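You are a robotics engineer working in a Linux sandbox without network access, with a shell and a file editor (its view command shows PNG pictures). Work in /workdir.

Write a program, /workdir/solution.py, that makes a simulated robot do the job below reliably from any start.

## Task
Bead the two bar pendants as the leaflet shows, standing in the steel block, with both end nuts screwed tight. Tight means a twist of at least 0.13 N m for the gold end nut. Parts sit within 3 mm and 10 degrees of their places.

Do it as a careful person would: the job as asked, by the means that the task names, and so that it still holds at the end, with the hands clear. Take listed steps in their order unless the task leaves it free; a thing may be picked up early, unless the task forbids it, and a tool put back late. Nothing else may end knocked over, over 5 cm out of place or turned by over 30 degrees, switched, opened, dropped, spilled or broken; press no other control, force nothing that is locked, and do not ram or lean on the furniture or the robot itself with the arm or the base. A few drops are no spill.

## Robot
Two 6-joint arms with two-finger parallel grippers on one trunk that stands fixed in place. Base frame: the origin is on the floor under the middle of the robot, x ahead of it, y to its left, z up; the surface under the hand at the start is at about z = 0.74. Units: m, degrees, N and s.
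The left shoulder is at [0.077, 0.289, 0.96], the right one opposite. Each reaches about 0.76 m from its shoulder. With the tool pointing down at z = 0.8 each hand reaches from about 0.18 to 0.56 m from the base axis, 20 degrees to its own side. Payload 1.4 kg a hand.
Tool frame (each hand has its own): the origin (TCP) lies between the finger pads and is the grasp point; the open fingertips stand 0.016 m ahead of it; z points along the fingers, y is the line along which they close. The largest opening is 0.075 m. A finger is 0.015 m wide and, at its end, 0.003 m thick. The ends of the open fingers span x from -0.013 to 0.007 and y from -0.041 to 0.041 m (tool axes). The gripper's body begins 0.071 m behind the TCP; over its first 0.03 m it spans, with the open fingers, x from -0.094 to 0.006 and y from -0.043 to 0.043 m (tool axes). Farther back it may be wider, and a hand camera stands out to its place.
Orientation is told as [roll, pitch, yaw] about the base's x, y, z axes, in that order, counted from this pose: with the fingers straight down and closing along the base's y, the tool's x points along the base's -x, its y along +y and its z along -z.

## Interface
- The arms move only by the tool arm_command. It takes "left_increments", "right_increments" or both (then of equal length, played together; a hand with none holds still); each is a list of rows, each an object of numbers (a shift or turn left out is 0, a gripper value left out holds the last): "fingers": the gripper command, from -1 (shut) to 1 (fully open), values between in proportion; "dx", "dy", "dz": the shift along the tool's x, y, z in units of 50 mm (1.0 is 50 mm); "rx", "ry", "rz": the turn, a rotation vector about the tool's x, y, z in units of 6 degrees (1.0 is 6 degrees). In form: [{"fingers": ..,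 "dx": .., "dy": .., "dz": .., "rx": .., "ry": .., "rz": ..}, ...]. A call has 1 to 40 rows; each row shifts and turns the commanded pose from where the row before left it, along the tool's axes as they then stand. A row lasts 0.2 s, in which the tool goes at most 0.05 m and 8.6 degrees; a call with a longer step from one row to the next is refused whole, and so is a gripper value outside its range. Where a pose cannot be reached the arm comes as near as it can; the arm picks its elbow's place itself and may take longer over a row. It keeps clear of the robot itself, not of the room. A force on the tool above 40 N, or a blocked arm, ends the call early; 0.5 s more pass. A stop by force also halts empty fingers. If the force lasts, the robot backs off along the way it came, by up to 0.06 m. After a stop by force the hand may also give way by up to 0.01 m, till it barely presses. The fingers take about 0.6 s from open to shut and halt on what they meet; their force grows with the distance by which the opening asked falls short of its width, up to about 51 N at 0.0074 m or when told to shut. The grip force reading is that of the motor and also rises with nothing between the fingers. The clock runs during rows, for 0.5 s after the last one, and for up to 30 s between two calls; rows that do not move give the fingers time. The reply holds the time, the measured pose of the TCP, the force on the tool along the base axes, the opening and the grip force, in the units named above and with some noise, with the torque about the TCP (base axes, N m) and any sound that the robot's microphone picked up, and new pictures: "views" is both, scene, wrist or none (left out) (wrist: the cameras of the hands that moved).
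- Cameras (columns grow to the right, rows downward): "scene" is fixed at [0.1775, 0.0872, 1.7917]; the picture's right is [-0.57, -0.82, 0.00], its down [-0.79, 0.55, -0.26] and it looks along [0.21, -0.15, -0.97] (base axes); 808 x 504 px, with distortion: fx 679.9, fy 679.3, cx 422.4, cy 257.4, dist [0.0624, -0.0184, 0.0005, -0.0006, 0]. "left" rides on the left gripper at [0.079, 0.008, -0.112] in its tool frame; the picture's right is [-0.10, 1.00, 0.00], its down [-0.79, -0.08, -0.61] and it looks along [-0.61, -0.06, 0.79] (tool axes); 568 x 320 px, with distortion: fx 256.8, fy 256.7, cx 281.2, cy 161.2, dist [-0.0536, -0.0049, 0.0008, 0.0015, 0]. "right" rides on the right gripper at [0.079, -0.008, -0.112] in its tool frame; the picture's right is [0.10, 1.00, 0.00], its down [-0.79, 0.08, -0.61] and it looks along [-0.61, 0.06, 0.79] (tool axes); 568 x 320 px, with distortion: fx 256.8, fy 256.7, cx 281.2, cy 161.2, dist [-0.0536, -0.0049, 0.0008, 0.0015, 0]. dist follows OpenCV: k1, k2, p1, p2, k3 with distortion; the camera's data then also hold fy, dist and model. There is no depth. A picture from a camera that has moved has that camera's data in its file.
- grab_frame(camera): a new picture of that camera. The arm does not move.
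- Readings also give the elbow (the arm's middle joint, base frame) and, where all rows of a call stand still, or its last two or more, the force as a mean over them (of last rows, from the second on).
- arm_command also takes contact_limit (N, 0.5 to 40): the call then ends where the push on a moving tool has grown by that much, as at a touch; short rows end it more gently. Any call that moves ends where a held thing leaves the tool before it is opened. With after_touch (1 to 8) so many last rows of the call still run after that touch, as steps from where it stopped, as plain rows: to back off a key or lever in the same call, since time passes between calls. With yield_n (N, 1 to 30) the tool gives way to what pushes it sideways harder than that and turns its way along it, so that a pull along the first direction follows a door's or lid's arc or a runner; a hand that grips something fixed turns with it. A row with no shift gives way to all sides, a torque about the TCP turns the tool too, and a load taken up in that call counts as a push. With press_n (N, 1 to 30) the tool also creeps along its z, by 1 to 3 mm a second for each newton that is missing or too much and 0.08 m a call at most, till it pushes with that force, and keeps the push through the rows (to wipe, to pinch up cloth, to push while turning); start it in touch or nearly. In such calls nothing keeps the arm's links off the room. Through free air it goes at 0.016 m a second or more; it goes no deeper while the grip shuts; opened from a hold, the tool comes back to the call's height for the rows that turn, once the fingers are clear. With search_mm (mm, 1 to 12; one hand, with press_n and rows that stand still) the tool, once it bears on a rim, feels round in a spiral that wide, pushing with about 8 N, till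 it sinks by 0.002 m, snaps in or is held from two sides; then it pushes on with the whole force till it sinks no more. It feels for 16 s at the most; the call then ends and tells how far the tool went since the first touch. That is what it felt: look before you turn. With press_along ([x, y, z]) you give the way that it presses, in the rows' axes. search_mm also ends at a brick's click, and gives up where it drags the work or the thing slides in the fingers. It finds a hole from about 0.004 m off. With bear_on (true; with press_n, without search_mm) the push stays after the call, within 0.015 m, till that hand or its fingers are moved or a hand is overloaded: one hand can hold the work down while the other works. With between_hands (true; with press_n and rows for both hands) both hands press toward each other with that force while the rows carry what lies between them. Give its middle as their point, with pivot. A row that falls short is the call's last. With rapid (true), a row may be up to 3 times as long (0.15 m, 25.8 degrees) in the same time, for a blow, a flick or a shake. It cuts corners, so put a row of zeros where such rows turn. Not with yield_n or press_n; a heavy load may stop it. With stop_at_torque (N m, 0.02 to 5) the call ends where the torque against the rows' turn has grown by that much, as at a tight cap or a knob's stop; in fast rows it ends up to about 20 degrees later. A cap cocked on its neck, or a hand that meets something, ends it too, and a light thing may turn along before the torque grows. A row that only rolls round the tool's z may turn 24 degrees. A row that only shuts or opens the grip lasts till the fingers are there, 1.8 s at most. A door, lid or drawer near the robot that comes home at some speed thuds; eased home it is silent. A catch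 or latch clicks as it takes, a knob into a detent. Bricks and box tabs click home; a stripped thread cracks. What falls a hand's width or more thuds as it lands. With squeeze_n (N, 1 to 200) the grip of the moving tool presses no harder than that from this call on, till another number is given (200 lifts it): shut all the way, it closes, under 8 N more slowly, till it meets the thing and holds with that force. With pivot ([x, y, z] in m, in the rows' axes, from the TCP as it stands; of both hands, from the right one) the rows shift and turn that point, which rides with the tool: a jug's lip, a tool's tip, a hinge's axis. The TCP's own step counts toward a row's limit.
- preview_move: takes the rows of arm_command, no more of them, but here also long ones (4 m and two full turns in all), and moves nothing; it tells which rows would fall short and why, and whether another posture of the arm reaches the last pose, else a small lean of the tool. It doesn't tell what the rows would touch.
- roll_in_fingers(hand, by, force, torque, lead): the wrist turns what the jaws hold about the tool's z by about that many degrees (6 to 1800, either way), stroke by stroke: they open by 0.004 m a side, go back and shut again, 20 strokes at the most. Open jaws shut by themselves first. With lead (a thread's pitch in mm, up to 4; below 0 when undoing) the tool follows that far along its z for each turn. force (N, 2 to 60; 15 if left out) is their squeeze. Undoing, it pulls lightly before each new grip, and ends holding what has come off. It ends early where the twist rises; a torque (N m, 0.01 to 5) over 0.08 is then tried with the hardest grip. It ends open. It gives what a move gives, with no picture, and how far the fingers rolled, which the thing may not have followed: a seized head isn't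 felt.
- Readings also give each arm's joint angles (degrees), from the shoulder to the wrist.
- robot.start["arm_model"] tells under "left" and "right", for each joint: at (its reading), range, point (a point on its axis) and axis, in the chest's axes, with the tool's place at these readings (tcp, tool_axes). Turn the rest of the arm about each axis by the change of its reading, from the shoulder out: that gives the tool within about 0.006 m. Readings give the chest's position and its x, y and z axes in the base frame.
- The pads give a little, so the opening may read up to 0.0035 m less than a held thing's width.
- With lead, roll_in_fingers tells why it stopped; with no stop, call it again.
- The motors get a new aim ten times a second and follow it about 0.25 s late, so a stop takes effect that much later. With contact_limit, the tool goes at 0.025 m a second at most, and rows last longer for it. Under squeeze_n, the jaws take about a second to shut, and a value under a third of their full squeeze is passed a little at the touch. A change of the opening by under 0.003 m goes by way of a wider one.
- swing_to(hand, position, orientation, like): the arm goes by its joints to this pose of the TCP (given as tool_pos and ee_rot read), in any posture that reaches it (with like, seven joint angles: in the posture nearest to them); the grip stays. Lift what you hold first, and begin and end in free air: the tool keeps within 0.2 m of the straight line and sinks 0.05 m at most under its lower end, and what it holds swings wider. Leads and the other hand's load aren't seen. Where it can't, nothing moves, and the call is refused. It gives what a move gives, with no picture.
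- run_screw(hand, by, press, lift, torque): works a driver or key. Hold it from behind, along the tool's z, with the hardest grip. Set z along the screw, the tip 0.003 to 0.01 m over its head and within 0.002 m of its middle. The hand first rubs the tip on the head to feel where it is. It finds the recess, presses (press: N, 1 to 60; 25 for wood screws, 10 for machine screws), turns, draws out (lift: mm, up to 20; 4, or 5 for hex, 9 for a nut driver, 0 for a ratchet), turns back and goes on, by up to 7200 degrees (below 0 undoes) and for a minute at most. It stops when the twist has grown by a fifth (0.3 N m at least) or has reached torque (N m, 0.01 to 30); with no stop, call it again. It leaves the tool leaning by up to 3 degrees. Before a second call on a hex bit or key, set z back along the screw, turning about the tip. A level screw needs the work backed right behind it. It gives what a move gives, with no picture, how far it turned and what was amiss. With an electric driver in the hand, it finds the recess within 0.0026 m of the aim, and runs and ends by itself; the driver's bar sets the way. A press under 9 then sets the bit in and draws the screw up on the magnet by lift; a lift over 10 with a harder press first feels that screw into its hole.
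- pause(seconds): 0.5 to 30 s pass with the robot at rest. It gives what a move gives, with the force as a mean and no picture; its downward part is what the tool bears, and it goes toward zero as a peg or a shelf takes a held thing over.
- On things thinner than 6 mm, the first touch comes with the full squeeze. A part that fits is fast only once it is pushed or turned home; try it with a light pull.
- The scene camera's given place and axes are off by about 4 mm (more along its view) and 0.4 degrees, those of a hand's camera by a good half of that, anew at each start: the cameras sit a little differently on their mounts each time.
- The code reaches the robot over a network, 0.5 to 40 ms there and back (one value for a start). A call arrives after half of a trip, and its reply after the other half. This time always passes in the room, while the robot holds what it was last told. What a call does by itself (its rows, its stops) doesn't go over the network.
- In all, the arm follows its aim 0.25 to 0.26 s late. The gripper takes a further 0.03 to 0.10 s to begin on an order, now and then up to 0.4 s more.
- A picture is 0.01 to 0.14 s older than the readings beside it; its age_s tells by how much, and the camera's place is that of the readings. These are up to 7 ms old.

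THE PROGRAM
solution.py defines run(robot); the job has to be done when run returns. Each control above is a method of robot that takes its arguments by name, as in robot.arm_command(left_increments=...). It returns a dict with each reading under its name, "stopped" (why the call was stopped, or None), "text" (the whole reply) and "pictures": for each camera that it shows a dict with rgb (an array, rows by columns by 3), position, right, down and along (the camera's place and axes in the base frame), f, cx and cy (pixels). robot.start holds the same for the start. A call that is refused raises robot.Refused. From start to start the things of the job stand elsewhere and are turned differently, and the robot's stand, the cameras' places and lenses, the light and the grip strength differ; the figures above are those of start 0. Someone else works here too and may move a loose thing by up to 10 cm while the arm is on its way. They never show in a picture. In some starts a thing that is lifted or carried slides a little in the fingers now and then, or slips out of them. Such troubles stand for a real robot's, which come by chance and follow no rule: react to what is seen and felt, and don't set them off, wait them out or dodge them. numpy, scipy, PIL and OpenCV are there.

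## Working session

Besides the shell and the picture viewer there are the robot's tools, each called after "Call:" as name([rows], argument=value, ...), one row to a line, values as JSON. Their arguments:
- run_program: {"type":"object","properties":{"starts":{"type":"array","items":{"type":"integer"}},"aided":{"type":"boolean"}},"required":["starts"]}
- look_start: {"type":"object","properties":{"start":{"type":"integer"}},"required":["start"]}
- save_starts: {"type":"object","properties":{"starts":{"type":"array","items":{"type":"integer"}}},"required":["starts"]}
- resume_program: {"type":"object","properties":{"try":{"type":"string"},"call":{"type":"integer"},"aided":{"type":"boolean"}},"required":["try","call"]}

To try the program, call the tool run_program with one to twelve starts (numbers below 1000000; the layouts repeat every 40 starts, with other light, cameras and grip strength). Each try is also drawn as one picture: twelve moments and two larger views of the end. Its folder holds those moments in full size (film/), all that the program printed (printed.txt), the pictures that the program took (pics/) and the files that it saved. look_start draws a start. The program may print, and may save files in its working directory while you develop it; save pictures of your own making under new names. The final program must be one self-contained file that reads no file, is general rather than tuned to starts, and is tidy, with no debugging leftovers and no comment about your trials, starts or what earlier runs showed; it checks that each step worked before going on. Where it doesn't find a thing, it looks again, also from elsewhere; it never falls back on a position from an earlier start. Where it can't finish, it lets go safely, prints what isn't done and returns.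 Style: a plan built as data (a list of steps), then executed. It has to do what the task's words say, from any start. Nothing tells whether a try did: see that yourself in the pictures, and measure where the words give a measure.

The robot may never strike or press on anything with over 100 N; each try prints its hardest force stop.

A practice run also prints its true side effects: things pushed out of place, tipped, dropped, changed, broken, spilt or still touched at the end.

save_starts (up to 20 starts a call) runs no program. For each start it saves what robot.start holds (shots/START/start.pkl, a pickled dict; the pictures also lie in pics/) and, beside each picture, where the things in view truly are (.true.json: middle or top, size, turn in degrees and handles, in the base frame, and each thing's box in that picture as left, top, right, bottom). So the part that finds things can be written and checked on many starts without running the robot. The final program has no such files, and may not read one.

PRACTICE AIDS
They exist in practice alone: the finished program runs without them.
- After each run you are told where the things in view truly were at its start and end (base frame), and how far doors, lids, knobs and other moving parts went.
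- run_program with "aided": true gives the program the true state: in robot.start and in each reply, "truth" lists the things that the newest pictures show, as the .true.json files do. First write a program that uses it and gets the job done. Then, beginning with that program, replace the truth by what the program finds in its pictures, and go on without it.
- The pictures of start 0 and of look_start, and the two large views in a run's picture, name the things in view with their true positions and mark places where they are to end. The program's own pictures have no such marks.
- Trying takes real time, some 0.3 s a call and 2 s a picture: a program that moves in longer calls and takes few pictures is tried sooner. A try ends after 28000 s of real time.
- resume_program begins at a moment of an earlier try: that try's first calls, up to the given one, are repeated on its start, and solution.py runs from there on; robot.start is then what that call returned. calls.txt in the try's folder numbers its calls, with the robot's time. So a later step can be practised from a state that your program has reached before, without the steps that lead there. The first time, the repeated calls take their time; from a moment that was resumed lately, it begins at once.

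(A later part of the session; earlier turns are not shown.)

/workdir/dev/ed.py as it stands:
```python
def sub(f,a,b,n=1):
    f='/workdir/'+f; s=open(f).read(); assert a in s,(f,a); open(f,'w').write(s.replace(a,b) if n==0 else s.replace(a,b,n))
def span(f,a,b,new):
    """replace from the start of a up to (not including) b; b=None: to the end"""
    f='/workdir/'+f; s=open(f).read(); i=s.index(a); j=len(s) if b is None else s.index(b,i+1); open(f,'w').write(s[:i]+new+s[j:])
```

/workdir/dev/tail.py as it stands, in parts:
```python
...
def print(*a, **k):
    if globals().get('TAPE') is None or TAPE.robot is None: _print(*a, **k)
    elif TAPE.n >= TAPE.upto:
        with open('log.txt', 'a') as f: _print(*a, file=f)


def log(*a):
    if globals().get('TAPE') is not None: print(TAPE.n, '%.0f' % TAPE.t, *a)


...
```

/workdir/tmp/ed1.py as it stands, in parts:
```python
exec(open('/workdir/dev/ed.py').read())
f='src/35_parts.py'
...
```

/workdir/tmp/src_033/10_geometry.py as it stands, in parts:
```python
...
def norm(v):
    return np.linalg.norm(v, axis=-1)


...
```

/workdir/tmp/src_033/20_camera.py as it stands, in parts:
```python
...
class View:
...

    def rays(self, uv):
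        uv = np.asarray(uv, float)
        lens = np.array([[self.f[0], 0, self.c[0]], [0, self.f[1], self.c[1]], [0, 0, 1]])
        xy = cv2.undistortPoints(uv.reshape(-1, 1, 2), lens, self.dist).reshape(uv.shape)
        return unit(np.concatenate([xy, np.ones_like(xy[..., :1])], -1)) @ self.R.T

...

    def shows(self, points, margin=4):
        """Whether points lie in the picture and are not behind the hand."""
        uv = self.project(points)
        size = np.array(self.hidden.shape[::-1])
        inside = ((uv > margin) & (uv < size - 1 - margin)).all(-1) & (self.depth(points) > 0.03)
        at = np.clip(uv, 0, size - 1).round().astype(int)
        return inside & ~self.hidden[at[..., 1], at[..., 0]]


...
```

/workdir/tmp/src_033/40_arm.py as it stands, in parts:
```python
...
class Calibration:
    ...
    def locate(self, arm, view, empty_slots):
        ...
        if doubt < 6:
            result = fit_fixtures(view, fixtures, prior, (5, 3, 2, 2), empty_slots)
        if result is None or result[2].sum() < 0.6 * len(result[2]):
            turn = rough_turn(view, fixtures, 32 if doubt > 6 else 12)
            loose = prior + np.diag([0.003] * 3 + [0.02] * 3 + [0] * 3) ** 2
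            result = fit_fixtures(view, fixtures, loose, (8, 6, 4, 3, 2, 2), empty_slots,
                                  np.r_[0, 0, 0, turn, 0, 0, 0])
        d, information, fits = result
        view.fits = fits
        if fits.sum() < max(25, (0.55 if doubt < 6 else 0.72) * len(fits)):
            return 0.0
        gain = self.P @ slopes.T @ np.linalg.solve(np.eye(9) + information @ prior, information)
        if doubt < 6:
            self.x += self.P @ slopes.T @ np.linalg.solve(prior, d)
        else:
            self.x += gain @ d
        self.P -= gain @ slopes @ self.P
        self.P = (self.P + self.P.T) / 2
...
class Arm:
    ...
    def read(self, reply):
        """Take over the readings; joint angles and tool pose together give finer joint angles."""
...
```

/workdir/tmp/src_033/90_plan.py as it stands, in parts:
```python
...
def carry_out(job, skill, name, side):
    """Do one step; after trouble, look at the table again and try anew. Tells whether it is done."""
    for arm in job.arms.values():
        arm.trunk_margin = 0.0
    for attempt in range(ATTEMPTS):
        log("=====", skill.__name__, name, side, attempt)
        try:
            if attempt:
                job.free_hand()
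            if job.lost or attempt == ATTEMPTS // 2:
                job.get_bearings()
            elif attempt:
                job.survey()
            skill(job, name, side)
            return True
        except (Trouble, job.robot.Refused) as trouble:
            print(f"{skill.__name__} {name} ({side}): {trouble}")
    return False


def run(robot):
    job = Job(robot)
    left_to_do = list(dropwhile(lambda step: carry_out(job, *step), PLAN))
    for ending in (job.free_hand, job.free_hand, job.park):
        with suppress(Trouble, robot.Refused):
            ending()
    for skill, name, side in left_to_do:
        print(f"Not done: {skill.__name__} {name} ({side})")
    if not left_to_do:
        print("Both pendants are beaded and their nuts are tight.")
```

Call:
run_program(starts=[232,233,235,241,244,246], aided=true)

```text
start 232: the program ran to its end; ended at 421 s after 195 calls; force stops 0; side effects: none; picture: runs/033_start232/film.png
truly, at the start (base frame, m): gold pendant bar middle [0.525, -0.27, 0.79], turned -90.0 degrees; red bead middle [0.412, -0.059, 0.756], turned 21.0 degrees; white bead middle [0.546, -0.019, 0.756], turned 63.0 degrees; black bead middle [0.397, 0.186, 0.756], turned -34.0 degrees; white bead middle [0.488, 0.06, 0.756], turned -105.0 degrees; gold pendant bar middle [0.525, -0.33, 0.79], turned -90.0 degrees; green bead middle [0.351, 0.073, 0.746], turned 92.0 degrees; blue bead middle [0.525, 0.089, 0.756], turned 89.0 degrees; yellow bead middle [0.406, 0.079, 0.756], turned 70.0 degrees; blue bead middle [0.553, -0.089, 0.756], turned -28.0 degrees; gold end nut middle [0.465, -0.234, 0.758], turned -80.0 degrees; gold end nut middle [0.593, -0.377, 0.748], turned -117.0 degrees;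 purple bead middle [0.42, 0.122, 0.756], turned -90.0 degrees; pink bead middle [0.475, 0.17, 0.756], turned -90.0 degrees; steel beading block middle [0.485, -0.1, 0.763], turned -90.0 degrees; grey beading board middle [0.475, -0.1, 0.752], turned -90.0 degrees
truly, at the end (base frame, m): gold pendant bar middle [0.485, -0.065, 0.802], turned -90.0 degrees; red bead middle [0.412, -0.059, 0.756], turned 21.0 degrees; white bead middle [0.546, -0.019, 0.756], turned 63.0 degrees; black bead middle [0.397, 0.186, 0.756], turned -34.0 degrees; white bead middle [0.488, 0.06, 0.756], turned -105.0 degrees; gold pendant bar middle [0.484, -0.135, 0.802], turned -90.0 degrees; green bead middle [0.351, 0.073, 0.746], turned 92.0 degrees; blue bead middle [0.525, 0.089, 0.756], turned 89.0 degrees; yellow bead middle [0.406, 0.079, 0.756], turned 70.0 degrees; blue bead middle [0.553, -0.089, 0.756], turned -28.0 degrees; gold end nut middle [0.465, -0.234, 0.758], turned -80.0 degrees; gold end nut middle [0.593, -0.377, 0.748], turned -117.0 degrees; purple bead middle [0.42, 0.122, 0.756], turned -90.0 degrees; pink bead middle [0.475, 0.17, 0.756], turned -90.0 degrees; yellow polishing cloth middle [0.64, 0.427, 0.757]
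calls 195 pictures 65

start 233: the program ran to its end; ended at 419 s after 157 calls; force stops 0; side effects: none; picture: runs/033_start233/film.png
truly, at the start (base frame, m): gold pendant bar middle [0.425, -0.17, 0.79], turned -90.0 degrees; red bead middle [0.463, -0.09, 0.756], turned 108.0 degrees; white bead middle [0.329, 0.341, 0.746], turned -66.0 degrees; black bead middle [0.323, 0.162, 0.756], turned -31.0 degrees; white bead middle [0.381, 0.325, 0.746], turned -137.0 degrees; gold pendant bar middle [0.425, -0.23, 0.79], turned -90.0 degrees; green bead middle [0.528, -0.01, 0.746], turned 161.0 degrees; blue bead middle [0.296, -0.1, 0.756], turned -66.0 degrees; yellow bead middle [0.426, 0.379, 0.746], turned -157.0 degrees; blue bead middle [0.322, -0.053, 0.756], turned -55.0 degrees; gold end nut middle [0.431, -0.098, 0.758], turned -15.0 degrees; gold end nut middle [0.41, -0.288, 0.758], turned -47.0 degrees; steel beading block middle [0.385, 0.0, 0.763], turned -90.0 degrees; purple bead middle [0.32, 0.222, 0.756], turned -90.0 degrees; grey beading board middle [0.375, 0.0, 0.752], turned -90.0 degrees; pink bead middle [0.375, 0.27, 0.756], turned -90.0 degrees
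truly, at the end (base frame, m): gold pendant bar middle [0.384, 0.035, 0.802], turned -90.0 degrees; red bead middle [0.463, -0.09, 0.756], turned 108.0 degrees; white bead middle [0.329, 0.341, 0.746], turned -66.0 degrees; black bead middle [0.323, 0.162, 0.756], turned -31.0 degrees; white bead middle [0.381, 0.325, 0.746], turned -137.0 degrees; gold pendant bar middle [0.385, -0.035, 0.802], turned -90.0 degrees; green bead middle [0.528, -0.01, 0.746], turned 161.0 degrees; blue bead middle [0.296, -0.1, 0.756], turned -66.0 degrees; yellow bead middle [0.426, 0.379, 0.746], turned -157.0 degrees; blue bead middle [0.322, -0.053, 0.756], turned -55.0 degrees; gold end nut middle [0.381, -0.154, 0.758], turned -20.0 degrees; gold end nut middle [0.41, -0.288, 0.758], turned -47.0 degrees; pink bead middle [0.375, 0.27, 0.756], turned -90.0 degrees; purple bead middle [0.32, 0.222, 0.756], turned -90.0 degrees; yellow polishing cloth middle [0.54, 0.527, 0.757]; teal display cloth middle [0.555, -0.535, 0.766]
calls 157 pictures 64

start 235: the program ran to its end; ended at 417 s after 160 calls; force stops 0; side effects: none; picture: runs/033_start235/film.png
truly, at the start (base frame, m): gold pendant bar middle [0.425, -0.12, 0.79], turned -90.0 degrees; red bead middle [0.289, 0.036, 0.756], turned -44.0 degrees; white bead middle [0.473, 0.256, 0.756], turned 42.0 degrees; black bead middle [0.425, 0.19, 0.756], turned -109.0 degrees; white bead middle [0.371, 0.42, 0.746], turned -95.0 degrees; gold pendant bar middle [0.425, -0.18, 0.79], turned -90.0 degrees; green bead middle [0.281, 0.081, 0.756], turned 136.0 degrees; blue bead middle [0.23, 0.397, 0.746], turned -21.0 degrees; yellow bead middle [0.364, 0.142, 0.756], turned -96.0 degrees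; blue bead middle [0.232, 0.227, 0.746], turned 42.0 degrees; gold end nut middle [0.448, -0.046, 0.758], turned -79.0 degrees; gold end nut middle [0.377, -0.202, 0.758], turned -19.0 degrees; purple bead middle [0.32, 0.272, 0.756], turned -90.0 degrees; pink bead middle [0.375, 0.32, 0.756], turned -90.0 degrees; steel beading block middle [0.385, 0.05, 0.763], turned -90.0 degrees; grey beading board middle [0.375, 0.05, 0.752], turned -90.0 degrees
truly, at the end (base frame, m): gold pendant bar middle [0.385, 0.085, 0.802], turned -91.0 degrees; red bead middle [0.289, 0.036, 0.756], turned -44.0 degrees; white bead middle [0.473, 0.256, 0.756], turned 42.0 degrees; black bead middle [0.425, 0.19, 0.756], turned -109.0 degrees; white bead middle [0.371, 0.42, 0.746], turned -95.0 degrees; gold pendant bar middle [0.385, 0.015, 0.802], turned -88.0 degrees; green bead middle [0.281, 0.081, 0.756], turned 136.0 degrees; blue bead middle [0.23, 0.397, 0.746], turned -21.0 degrees; yellow bead middle [0.364, 0.142, 0.756], turned -96.0 degrees; blue bead middle [0.232, 0.227, 0.746], turned 42.0 degrees; gold end nut middle [0.448, -0.046, 0.758], turned -79.0 degrees; gold end nut middle [0.377, -0.202, 0.758], turned -19.0 degrees; purple bead middle [0.32, 0.272, 0.756], turned -90.0 degrees; pink bead middle [0.375, 0.32, 0.756], turned -90.0 degrees; teal display cloth middle [0.555, -0.485, 0.766]; yellow polishing cloth middle [0.54, 0.577, 0.757]
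calls 160 pictures 65

start 241: the program ran to its end; ended at 424 s after 195 calls; force stops 0; side effects: none; picture: runs/033_start241/film.png
truly, at the start (base frame, m): gold pendant bar middle [0.525, -0.22, 0.79], turned -90.0 degrees; red bead middle [0.618, -0.09, 0.746], turned -127.0 degrees; white bead middle [0.395, -0.113, 0.756], turned -168.0 degrees; black bead middle [0.315, 0.095, 0.746], turned -108.0 degrees; white bead middle [0.507, 0.14, 0.756], turned 167.0 degrees; gold pendant bar middle [0.525, -0.28, 0.79], turned -90.0 degrees; green bead middle [0.548, 0.046, 0.756], turned -146.0 degrees; blue bead middle [0.54, 0.336, 0.746], turned 81.0 degrees; yellow bead middle [0.393, 0.002, 0.756], turned -8.0 degrees; blue bead middle [0.32, 0.158, 0.746], turned 32.0 degrees; gold end nut middle [0.557, -0.146, 0.758], turned 104.0 degrees; gold end nut middle [0.558, -0.32, 0.758], turned 8.0 degrees; purple bead middle [0.42, 0.172, 0.756], turned -90.0 degrees; pink bead middle [0.475, 0.22, 0.756], turned -90.0 degrees; steel beading block middle [0.485, -0.05, 0.763], turned -90.0 degrees; grey beading board middle [0.475, -0.05, 0.752], turned -90.0 degrees
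truly, at the end (base frame, m): gold pendant bar middle [0.485, -0.015, 0.802], turned -90.0 degrees; red bead middle [0.618, -0.09, 0.746], turned -127.0 degrees; white bead middle [0.395, -0.113, 0.756], turned -168.0 degrees; black bead middle [0.315, 0.095, 0.746], turned -108.0 degrees; white bead middle [0.507, 0.14, 0.756], turned 167.0 degrees; gold pendant bar middle [0.485, -0.085, 0.802], turned 90.0 degrees; green bead middle [0.548, 0.046, 0.756], turned -146.0 degrees; blue bead middle [0.54, 0.336, 0.746], turned 81.0 degrees; yellow bead middle [0.393, 0.002, 0.756], turned -8.0 degrees; blue bead middle [0.32, 0.158, 0.746], turned 32.0 degrees; gold end nut middle [0.557, -0.146, 0.758], turned 104.0 degrees; gold end nut middle [0.558, -0.32, 0.758], turned 8.0 degrees; purple bead middle [0.42, 0.172, 0.756], turned -90.0 degrees; pink bead middle [0.475, 0.22, 0.756], turned -90.0 degrees
calls 195 pictures 62

start 244: the program ran to its end; ended at 488 s after 188 calls; force stops 0; side effects: none; picture: runs/033_start244/film.png
truly, at the start (base frame, m): gold pendant bar middle [0.425, -0.22, 0.79], turned -90.0 degrees; red bead middle [0.427, 0.338, 0.746], turned 95.0 degrees; white bead middle [0.449, -0.022, 0.756], turned 78.0 degrees; black bead middle [0.519, 0.067, 0.746], turned -164.0 degrees; white bead middle [0.218, 0.091, 0.746], turned -100.0 degrees; gold pendant bar middle [0.425, -0.28, 0.79], turned -90.0 degrees; green bead middle [0.289, 0.008, 0.756], turned -96.0 degrees; blue bead middle [0.222, 0.054, 0.746], turned -15.0 degrees; yellow bead middle [0.45, -0.189, 0.756], turned 47.0 degrees; blue bead middle [0.422, 0.126, 0.756], turned 100.0 degrees; gold end nut middle [0.364, -0.142,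 0.758], turned 106.0 degrees; gold end nut middle [0.373, -0.347, 0.758], turned 90.0 degrees; purple bead middle [0.32, 0.172, 0.756], turned -90.0 degrees; steel beading block middle [0.385, -0.05, 0.763], turned -90.0 degrees; grey beading board middle [0.375, -0.05, 0.752], turned -90.0 degrees; pink bead middle [0.375, 0.22, 0.756], turned -90.0 degrees
truly, at the end (base frame, m): gold pendant bar middle [0.385, -0.015, 0.802], turned -90.0 degrees; red bead middle [0.427, 0.338, 0.746], turned 95.0 degrees; white bead middle [0.449, -0.022, 0.756], turned 78.0 degrees; black bead middle [0.519, 0.067, 0.746], turned -164.0 degrees; white bead middle [0.218, 0.091, 0.746], turned -100.0 degrees; gold pendant bar middle [0.385, -0.085, 0.802], turned -87.0 degrees; green bead middle [0.289, 0.008, 0.756], turned -96.0 degrees; blue bead middle [0.222, 0.054, 0.746], turned -15.0 degrees; yellow bead middle [0.45, -0.189, 0.756], turned 47.0 degrees; blue bead middle [0.422, 0.126, 0.756], turned 100.0 degrees; gold end nut middle [0.364, -0.142, 0.758], turned 106.0 degrees; gold end nut middle [0.373, -0.347, 0.758], turned 90.0 degrees; pink bead middle [0.375, 0.22, 0.756], turned -90.0 degrees; purple bead middle [0.32, 0.172, 0.756], turned -90.0 degrees; yellow polishing cloth middle [0.54, 0.477, 0.757]; teal display cloth middle [0.555, -0.585, 0.766]
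calls 188 pictures 76

start 246: the program ran to its end; ended at 552 s after 245 calls; force stops 0; side effects: none; picture: runs/033_start246/film.png
truly, at the start (base frame, m): gold pendant bar middle [0.525, -0.27, 0.79], turned -90.0 degrees; red bead middle [0.33, 0.137, 0.746], turned -56.0 degrees; white bead middle [0.313, 0.223, 0.746], turned 112.0 degrees; black bead middle [0.56, 0.139, 0.756], turned 71.0 degrees; gold pendant bar middle [0.525, -0.33, 0.79], turned -90.0 degrees; green bead middle [0.324, 0.1, 0.746], turned 55.0 degrees; blue bead middle [0.314, -0.139, 0.746], turned -44.0 degrees; yellow bead middle [0.62, -0.057, 0.746], turned -81.0 degrees; blue bead middle [0.31, -0.029, 0.746], turned 43.0 degrees; gold end nut middle [0.598, -0.247, 0.748], turned 66.0 degrees; gold end nut middle [0.478, -0.405, 0.758], turned -169.0 degrees; purple bead middle [0.42, 0.122, 0.756], turned -90.0 degrees; pink bead middle [0.475, 0.17, 0.756], turned -90.0 degrees; steel beading block middle [0.485, -0.1, 0.763], turned -90.0 degrees; grey beading board middle [0.475, -0.1, 0.752], turned -90.0 degrees
truly, at the end (base frame, m): gold pendant bar middle [0.485, -0.066, 0.802], turned -88.0 degrees; red bead middle [0.33, 0.137, 0.746], turned -56.0 degrees; white bead middle [0.313, 0.223, 0.746], turned 112.0 degrees; black bead middle [0.56, 0.139, 0.756], turned 71.0 degrees; white bead middle [0.546, 0.244, 0.746], turned 56.0 degrees; gold pendant bar middle [0.485, -0.135, 0.802], turned -90.0 degrees; green bead middle [0.324, 0.1, 0.746], turned 55.0 degrees; blue bead middle [0.314, -0.139, 0.746], turned -44.0 degrees; yellow bead middle [0.62, -0.057, 0.746], turned -81.0 degrees; blue bead middle [0.31, -0.029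, 0.746], turned 43.0 degrees; gold end nut middle [0.598, -0.247, 0.748], turned 66.0 degrees; gold end nut middle [0.478, -0.405, 0.758], turned -169.0 degrees; purple bead middle [0.42, 0.122, 0.756], turned -90.0 degrees; pink bead middle [0.475, 0.17, 0.756], turned -90.0 degrees
calls 245 pictures 79
```

```bash
cd /workdir; for s in 232 233 235 241 244 246; do echo "== $s"; grep -E "^[a-z_]+ (bar)|=====|Not done|Both|Trace|!!!!|fallen|^[0-9]+ [0-9]+ (grip|put down|landed|inspected)" runs/033_start$s/log.txt | cut -c1-150; done | head -150; grep -l "leant" runs/033*/calls.txt runs/033*/printed.txt
```

```text
== 232
0 0 ===== seat bar left 0
34 60 grip bar [ 524.18 -274.15  768.7 ] right [-0. 21.] [ 1.36  0.   14.54] True
seat bar (left): dropped on purpose
46 85 ===== seat bar left 1
77 134 fallen 0.20@0 0.16@90 0.47@0 0.16@81 0.17@90 0.16@90 0.16@90
77 134 grip bar [ 509.18 -206.85  766.5 ] right [15. 21.] [ 1.18  0.   14.07] True
84 188 inspected bar 4 0.59 0.59 0 [0. 0. 1.] 0.0
84 188 grip bar [ 508.91 -207.08  766.5 ] right [15. 21.] [ 1.18  0.   14.07] True
103 220 ===== seat bar right 0
103 220 grip bar [ 524.18 -334.15  768.7 ] right [-0. 21.] [ 1.36  0.   14.54] True
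seat bar (right): dropped on purpose
115 241 ===== seat bar right 1
140 284 fallen 0.10@90 0.18@99 0.35@90 0.20@78 0.19@90 0.19@99 0.15@90 0.21@90
140 284 grip bar [ 435.18 -154.85  757.  ] right [-0. 33.] [-31.75   0.    36.18] False
143 324 grip bar [ 427.1  -154.95  757.  ] right [-0. 33.] [-31.75   0.    36.18] False
150 337 put down [ 420.2  -136.15  766.5 ] [115. -57.] 0
153 347 landed [-2.74 -0.78  0.04] 0.3707230368496783
156 350 grip bar [ 417.46 -136.92  766.5 ] right [30. 21.] [ 1.18  0.   14.07] True
162 373 inspected bar 4 0.54 0.58 0 [0. 0. 1.] 104.89722180844102
162 373 grip bar [ 417.07 -135.98  766.5 ] right [30. 21.] [ 1.18  0.   14.07] True
Both pendants are beaded and their nuts are tight.
== 233
0 0 ===== seat bar left 0
18 52 grip bar [ 438.79 -165.07  768.7 ] right [16. 21.] [ 1.36  0.   14.54] True
seat bar (left): dropped on purpose
29 75 ===== seat bar left 1
44 113 fallen 0.17@0 0.06@0 0.51@0 0.05@0 0.18@84 0.51@0 0.17@90 0.17@0
44 113 grip bar [393.95  19.18 792.5 ] left [-45.  21.] [ 1.18  0.   14.07] True
48 160 inspected bar 4 0.58 0.58 0 [0. 0. 1.] 1.5
48 160 grip bar [394.34  18.57 792.5 ] left [-44.  21.] [ 1.18  0.   14.07] True
69 192 ===== seat bar right 0
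69 192 grip bar [ 440.36 -225.05  768.7 ] right [16. 21.] [ 1.36  0.   14.54] True
seat bar (right): dropped on purpose
81 216 ===== seat bar right 1
96 254 fallen 0.09@0 0.15@90 0.32@90 0.08@90 0.21@81 0.22@90 0.17@90 0.24@90
96 254 grip bar [ 391.97 -152.46  757.  ] right [-0. 21.] [-36.16   0.    28.4 ] False
99 295 grip bar [ 383.97 -152.9   757.  ] right [-1. 21.] [-26.82  -0.    24.82] False
106 313 put down [ 367.21 -161.68  757.  ] [80. 21.] 90
109 322 landed [-2.33 -1.55 -0.19] 89.18825497658192
112 326 grip bar [ 364.89 -163.22  756.99] right [80. 33.] [-31.75   0.    36.18] False
119 339 put down [ 384.5  -103.35  766.5 ] [-60. -57.] 0
123 351 landed [-0.41 -0.55  1.74] 0.4593404857405825
126 354 grip bar [ 384.09 -103.9   766.5 ] right [26. 21.] [ 1.18  0.   14.07] True
130 374 inspected bar 4 0.58 0.59 0 [0. 0. 1.] 110.24328900340274
130 374 grip bar [ 385.25 -105.06  766.5 ] right [35. 21.] [ 1.18  0.   14.07] True
Both pendants are beaded and their nuts are tight.
== 235
0 0 ===== seat bar left 0
18 52 grip bar [ 434.9  -117.58  768.7 ] right [30. 21.] [ 1.36  0.   14.54] True
seat bar (left): dropped on purpose
30 75 ===== seat bar left 1
45 113 fallen 0.06@90 0.15@78 0.52@0 0.17@102 0.18@96 0.17@90 0.16@90
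45 113 grip bar [402.9   30.72 792.5 ] left [-45.  21.] [ 1.18  0.   14.07] True
49 160 inspected bar 4 0.57 0.57 0 [0. 0. 1.] 1.5
49 160 grip bar [403.11  30.66 792.5 ] left [-44.  21.] [ 1.18  0.   14.07] True
72 196 ===== seat bar right 0
72 196 grip bar [ 434.9  -177.58  768.7 ] right [15. 21.] [ 1.36  0.   14.54] True
seat bar (right): dropped on purpose
84 220 ===== seat bar right 1
99 257 fallen 0.06@0 0.11@90 0.39@90 0.23@81 0.22@90 0.20@99 0.24@90 0.25@90
99 257 grip bar [412.9  -80.78 756.98] right [95. 21.] [29.19  0.    3.32] False
110 312 put down [ 300.34 -235.01  756.98] [15. 21.] 90
113 321 landed [-5.32 -0.57 -0.65] 91.38930217862594
116 325 grip bar [ 295.03 -235.57  757.  ] right [ 15. -22.] [35.85  0.   29.02] False
123 342 put down [ 473.97 -223.02  766.5 ] [40. 68.] 0
127 352 landed [-0.56  0.52 -0.09] 0.3439794027578679
130 355 grip bar [ 473.41 -222.49  766.5 ] right [10. 21.] [ 1.18  0.   14.07] True
134 374 inspected bar 4 0.54 0.57 0 [0. 0. 1.] 117.92130947420132
134 374 grip bar [ 472.77 -223.69  766.5 ] right [13. 21.] [ 1.18  0.   14.07] True
Both pendants are beaded and their nuts are tight.
== 241
0 0 ===== seat bar left 0
28 58 grip bar [ 529.08 -224.    768.7 ] right [15. 21.] [ 1.36  0.   14.54] True
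seat bar (left): dropped on purpose
39 82 ===== seat bar left 1
67 129 fallen 0.16@78 0.10@99 0.51@0 0.21@90 0.19@96 0.20@90
67 129 grip bar [489.08 -38.7  792.5 ] left [-45.  21.] [ 1.18  0.   14.07] True
76 185 inspected bar 4 0.59 0.59 0 [0. 0. 1.] 0.0
76 185 grip bar [488.57 -38.57 792.5 ] right [30. 21.] [ 1.18  0.   14.07] True
110 230 ===== seat bar right 0
110 230 grip bar [ 529.08 -284.    768.7 ] right [-0. 21.] [ 1.36  0.   14.54] True
seat bar (right): dropped on purpose
121 249 ===== seat bar right 1
140 288 fallen 0.08@99 0.17@81 0.45@90 0.20@105 0.22@90 0.18@102 0.25@90 0.20@105
140 288 grip bar [ 476.08 -170.2   757.  ] right [-0. 33.] [-31.75   0.    36.18] False
151 339 put down [ 424.84 -170.47  766.5 ] [110. -57.] 0
154 349 landed [0.6  1.04 1.33] 0.2790247492984121
157 352 grip bar [ 425.44 -169.43  766.5 ] right [15. 21.] [ 1.18  0.   14.07] True
161 372 inspected bar 4 0.56 0.6 0 [0. 0. 1.] 100.31932054796313
161 372 grip bar [ 425.85 -168.09  766.5 ] right [25. 21.] [ 1.18  0.   14.07] True
Both pendants are beaded and their nuts are tight.
== 244
0 0 ===== seat bar left 0
18 51 grip bar [ 437.65 -220.18  768.7 ] right [15. 21.] [ 1.36  0.   14.54] True
seat bar (left): dropped on purpose
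28 74 ===== seat bar left 1
45 111 fallen 0.19@0 0.11@90 0.47@0 0.19@84 0.17@90 0.17@90 0.17@90 0.16@90
45 111 grip bar [ 427.15 -177.88  766.5 ] right [15. 21.] [ 1.18  0.   14.07] True
51 165 inspected bar 4 0.61 0.61 0 [0. 0. 1.] 0.0
51 165 grip bar [ 427.05 -178.17  766.5 ] right [15. 21.] [ 1.18  0.   14.07] True
70 197 ===== seat bar right 0
70 197 grip bar [ 437.65 -280.18  768.7 ] right [-0. 21.] [ 1.36  0.   14.54] True
seat bar (right): dropped on purpose
81 216 ===== seat bar right 1
98 255 fallen 0.16@0 0.18@0 0.38@90 0.18@90 0.20@90 0.22@90 0.18@90 0.21@90
98 255 grip bar [ 379.65 -189.38  756.99] left [-57.  42.] [-14.14   0.    29.09] False
105 299 put down [335.81 -46.64 766.5 ] [-142.  -48.] 0
!!!! stopped 106 stopped in row 9 (left hand): the held thing left the tool; the commanded pose is now the measured one
seat bar (right): the left arm was stopped on its way
107 303 ===== seat bar right 2
128 346 fallen 0.19@48 0.25@0 0.37@90 0.19@78 0.20@90 0.15@90 0.20@90 0.20@90 0.20@105
128 346 grip bar [ 343.65 -126.38  756.99] left [-66.  33.] [-31.75   0.    36.18] False
142 403 put down [362.27  65.43 766.5 ] [-128.  -57.] 0
145 411 landed [0.01 3.9  0.85] 1.2572120040691703
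148 415 grip bar [362.28  69.33 766.5 ] left [-39.  21.] [ 1.18  0.   14.07] True
152 436 inspected bar 4 0.59 0.59 0 [0. 0. 1.] 68.84243663529497
152 436 grip bar [361.69  67.2  766.5 ] left [-36.  21.] [ 1.18  0.   14.07] True
Both pendants are beaded and their nuts are tight.
== 246
0 0 ===== seat bar left 0
26 54 grip bar [ 533.64 -266.72  768.7 ] right [-0. 21.] [ 1.36  0.   14.54] True
seat bar (left): dropped on purpose
38 80 ===== seat bar left 1
68 128 fallen 0.21@0 0.21@90 0.52@0 0.20@90 0.19@90 0.21@90 0.19@90
68 128 grip bar [ 502.14 -113.42  792.5 ] right [30. 21.] [ 1.18  0.   14.07] True
75 183 inspected bar 4 0.58 0.58 0 [0. 0. 1.] 178.5
75 183 grip bar [ 501.93 -112.81  792.5 ] right [28. 21.] [ 1.18  0.   14.07] True
94 214 ===== seat bar right 0
94 214 grip bar [ 533.64 -326.72  768.7 ] right [-0. 21.] [ 1.36  0.   14.54] True
seat bar (right): dropped on purpose
105 233 ===== seat bar right 1
127 275 fallen 0.19@0 0.16@90 0.32@90 0.18@90 0.21@78 0.21@90 0.25@90
127 275 grip bar [ 569.14 -273.92  756.98] right [-4. 21.] [21.72  0.    6.19] False
146 337 put down [ 389.96 -310.09  756.98] [61. 21.] 90
149 346 landed [-4.29 -0.17 -0.28] 90.63080543699023
152 350 grip bar [ 385.67 -310.25  756.99] right [ 61. -22.] [35.85 -0.   29.02] False
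!!!! stopped 159 stopped in row 6 (right hand): the held thing left the tool; the commanded pose is now the measured one
seat bar (right): the right arm was stopped on its way
160 368 ===== seat bar right 2
189 419 fallen 0.26@0 0.18@90 0.42@90 0.20@90 0.21@102 0.23@78 0.19@90 0.21@90
189 419 grip bar [ 385.14 -308.92  757.  ] right [ 61. -22.] [35.85  0.   29.02] False
200 470 put down [ 431.14 -119.32  766.5 ] [56. 68.] 0
204 479 landed [-0.07 -0.06 -0.95] 0.06288763032600315
207 483 grip bar [ 431.07 -119.37  766.5 ] right [29. 21.] [ 1.18  0.   14.07] True
211 501 inspected bar 4 0.59 0.61 0 [0. 0. 1.] 100.77913793667403
211 501 grip bar [ 429.43 -119.84  766.5 ] right [26. 21.] [ 1.18  0.   14.07] True
Both pendants are beaded and their nuts are tight.
```

```bash
cd /workdir; cat dev/sum.py; cat > tmp/t.py <<'EOF'
import pickle,glob,numpy as np
for d in sorted(glob.glob('/workdir/runs/0[23]*')):
    try: T=pickle.load(open(d+'/tape.pkl','rb'))
    except Exception: continue
    out=[]
    for key in ('block','board','pink','purple'):
        c=[t['centre'] for n,k,r in T for t in (r.get('truth') or []) if key in t['name']]
        if c:
            c=np.array(c); m=np.linalg.norm(c-c[0],axis=1).max()
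            if m>0.003: out.append(f'{key}:{m*1e3:.0f}')
    if out: print(d[-13:],len(T),*out)
EOF
python3 tmp/t.py
```

```text
"""sum.py RUN: troubles of each start"""
import sys,glob,re
for d in sorted(glob.glob('/workdir/runs/'+sys.argv[1]+'*'),key=lambda d:int(d.split('start')[-1])):
    L=open(d+'/log.txt').read().split('\n'); n=0; out=[]; nd=0
    for l in L:
        m=re.match(r'(\d+) (\d+) ',l)
        if m:
            n=m.group(1); t=m.group(2)
            if ' short ' in l: out.append(f'{n}:SHORT')
        elif l.startswith('Not done'): nd+=1
        elif l and not l.startswith('Both'): out.append(f'{n}:'+l.replace(' part','').replace('the ','')[:int(sys.argv[2]) if len(sys.argv)>2 else 70])
    o=[]
    for x in out:
        if o and o[-1].split(':',1)[1].rstrip('*')==x.split(':',1)[1]: o[-1]+='*'
        else: o.append(x)
    print(d.split('start')[-1],f't={t}','DONE' if any(l.startswith('Both') for l in L) else f'LEFT {nd}',' | '.join(o))
s/024_start44 255 purple:527
/028_start122 240 purple:527
/028_start124 252 purple:527
/028_start125 365 purple:527
/028_start127 230 purple:527
/028_start131 216 purple:527
/028_start134 338 purple:527
/028_start136 158 purple:527
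/028_start140 276 purple:527
/028_start145 287 purple:527
/028_start157 626 purple:527
/029_start121 619 purple:527
/029_start124 515 purple:527
/029_start125 441 purple:527
/029_start133 487 purple:527
/029_start134 502 purple:527
/029_start136 159 purple:527
/029_start145 508 purple:527
/029_start167 465 purple:527
/029_start171 580 purple:527
/029_start178 487 purple:527
/030_start182 537 purple:527
/030_start188 624 purple:527
/030_start191 509 purple:527
/030_start201 568 purple:527
/030_start211 506 purple:527
/030_start213 597 purple:527
/030_start214 420 purple:527
/032_start222 133 purple:527
/032_start225 186 purple:527
/032_start226 245 purple:527
/033_start233 158 purple:527
/033_start235 161 purple:527
/033_start244 189 purple:527
```

```bash
cd /workdir; cat > dev/build.py <<'EOF'
"""build.py [final] | [experiment.py] [tape upto]"""
import sys,glob,re
def source(): return '\n\n'.join(open(f).read().rstrip('\n')+'\n' for f in sorted(glob.glob('/workdir/src/*.py')))
def stripped(s): return ''.join(l for l in s.splitlines(True) if not re.match(r'\s*log\(',l) and not l.rstrip().endswith('# dev'))
if __name__=='__main__':
    a=sys.argv[1:]; s=source()
    if a[:1]==['final']: s=stripped(s)
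    else:
        if a and a[0].endswith('.py'): s+='\n\n'+open(a.pop(0)).read()
        s+='\nMAIN = run\nRESUME = %r\n'%((a[0],int(a[1])) if a else (),)+open('/workdir/dev/tail.py').read()
    compile(s,'solution.py','exec'); open('/workdir/solution.py','w').write(s)
EOF
cat > dev/lint.py <<'EOF'
import ast,sys,collections,builtins,symtable
s=open('/workdir/solution.py').read(); t=ast.parse(s)
loads=collections.Counter(); attr_l=collections.Counter(); attr_s=set()
for n in ast.walk(t):
    if isinstance(n,ast.Name) and isinstance(n.ctx,ast.Load): loads[n.id]+=1
    if isinstance(n,ast.Attribute):
        if isinstance(n.ctx,ast.Load): attr_l[n.attr]+=1
        else: attr_s.add(n.attr)
top=set()
def names(n): return [x.id for x in ast.walk(n) if isinstance(x,ast.Name) and isinstance(x.ctx,ast.Store)]
for n in t.body:
    if isinstance(n,(ast.FunctionDef,ast.ClassDef)): top.add(n.name)
    elif isinstance(n,ast.Assign): top|=set(x for g in n.targets for x in names(g))
    elif isinstance(n,(ast.Import,ast.ImportFrom)): top|={a.asname or a.name for a in n.names}
    if isinstance(n,ast.ClassDef):
        for m in n.body:
            for x in ([m.name] if isinstance(m,ast.FunctionDef) else [y for g in m.targets for y in names(g)] if isinstance(m,ast.Assign) else []):
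                if not attr_l[x] and not loads[x] and not x.startswith('__'): print('unused member',n.name,x)
print('unused top',[x for x in top if not loads[x]]); print('unused attrs',[x for x in attr_s if not attr_l[x]])
for f in ast.walk(t):
    if isinstance(f,ast.FunctionDef):
        L={x.id for x in ast.walk(f) if isinstance(x,ast.Name) and isinstance(x.ctx,ast.Load)}
        u=[x for x in set(names(f))|{a.arg for a in f.args.args} if x not in L and x not in('_','self')]
        if u: print('unused in',f.name,u)
def undefined(tab):
    for y in tab.get_symbols():
        if y.is_global() and y.is_referenced() and y.get_name() not in top and not hasattr(builtins,y.get_name()): print('UNDEFINED',tab.get_name(),y.get_name())
    for c in tab.get_children(): undefined(c)
undefined(symtable.symtable(s,'s','exec'))
print('lines',s.count('\n'),'long',[(i+1,len(l)) for i,l in enumerate(s.split('\n')) if len(l)>120])
EOF
python3 - <<'EOF'
exec(open('/workdir/dev/ed.py').read())
sub('src/40_arm.py','view.fits = fits\n','view.fits = fits  # dev\n')
sub('src/90_plan.py','''        except (Trouble, job.robot.Refused) as trouble:
''','''        except Exception as trouble:
            log(*([] if isinstance(trouble, Trouble) else ["EXCEPTION", _tb.format_exc()]))
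''')
sub('src/90_plan.py','with suppress(Trouble, robot.Refused):','with suppress(Exception):')
EOF
python3 dev/build.py final; python3 dev/lint.py
```

```text
unused member View on_level
unused top []
unused attrs []
unused in shows_on_bar ['seen']
unused in tighten ['name']
UNDEFINED top x
UNDEFINED top y
UNDEFINED top a
UNDEFINED top r
UNDEFINED top z
UNDEFINED top s
lines 2209 long []
```

```bash
cd /workdir; grep -n "rays\|on_level" src/*.py; python3 - <<'EOF'
exec(open('/workdir/dev/ed.py').read())
span('src/20_camera.py','    def rays(self, uv):','    def shows(','')
EOF
python3 dev/build.py final; python3 dev/lint.py | grep -v "UNDEFINED top"; python3 dev/build.py
```

```text
src/20_camera.py:53:    def rays(self, uv):
src/20_camera.py:59:    def on_level(self, uv, z):
src/20_camera.py:60:        rays = self.rays(uv)
src/20_camera.py:61:        return self.p + rays * ((z - self.p[2]) / np.minimum(rays[..., 2], -1e-3))[..., None]
unused top []
unused attrs []
unused in shows_on_bar ['seen']
unused in tighten ['name']
lines 2199 long []
```

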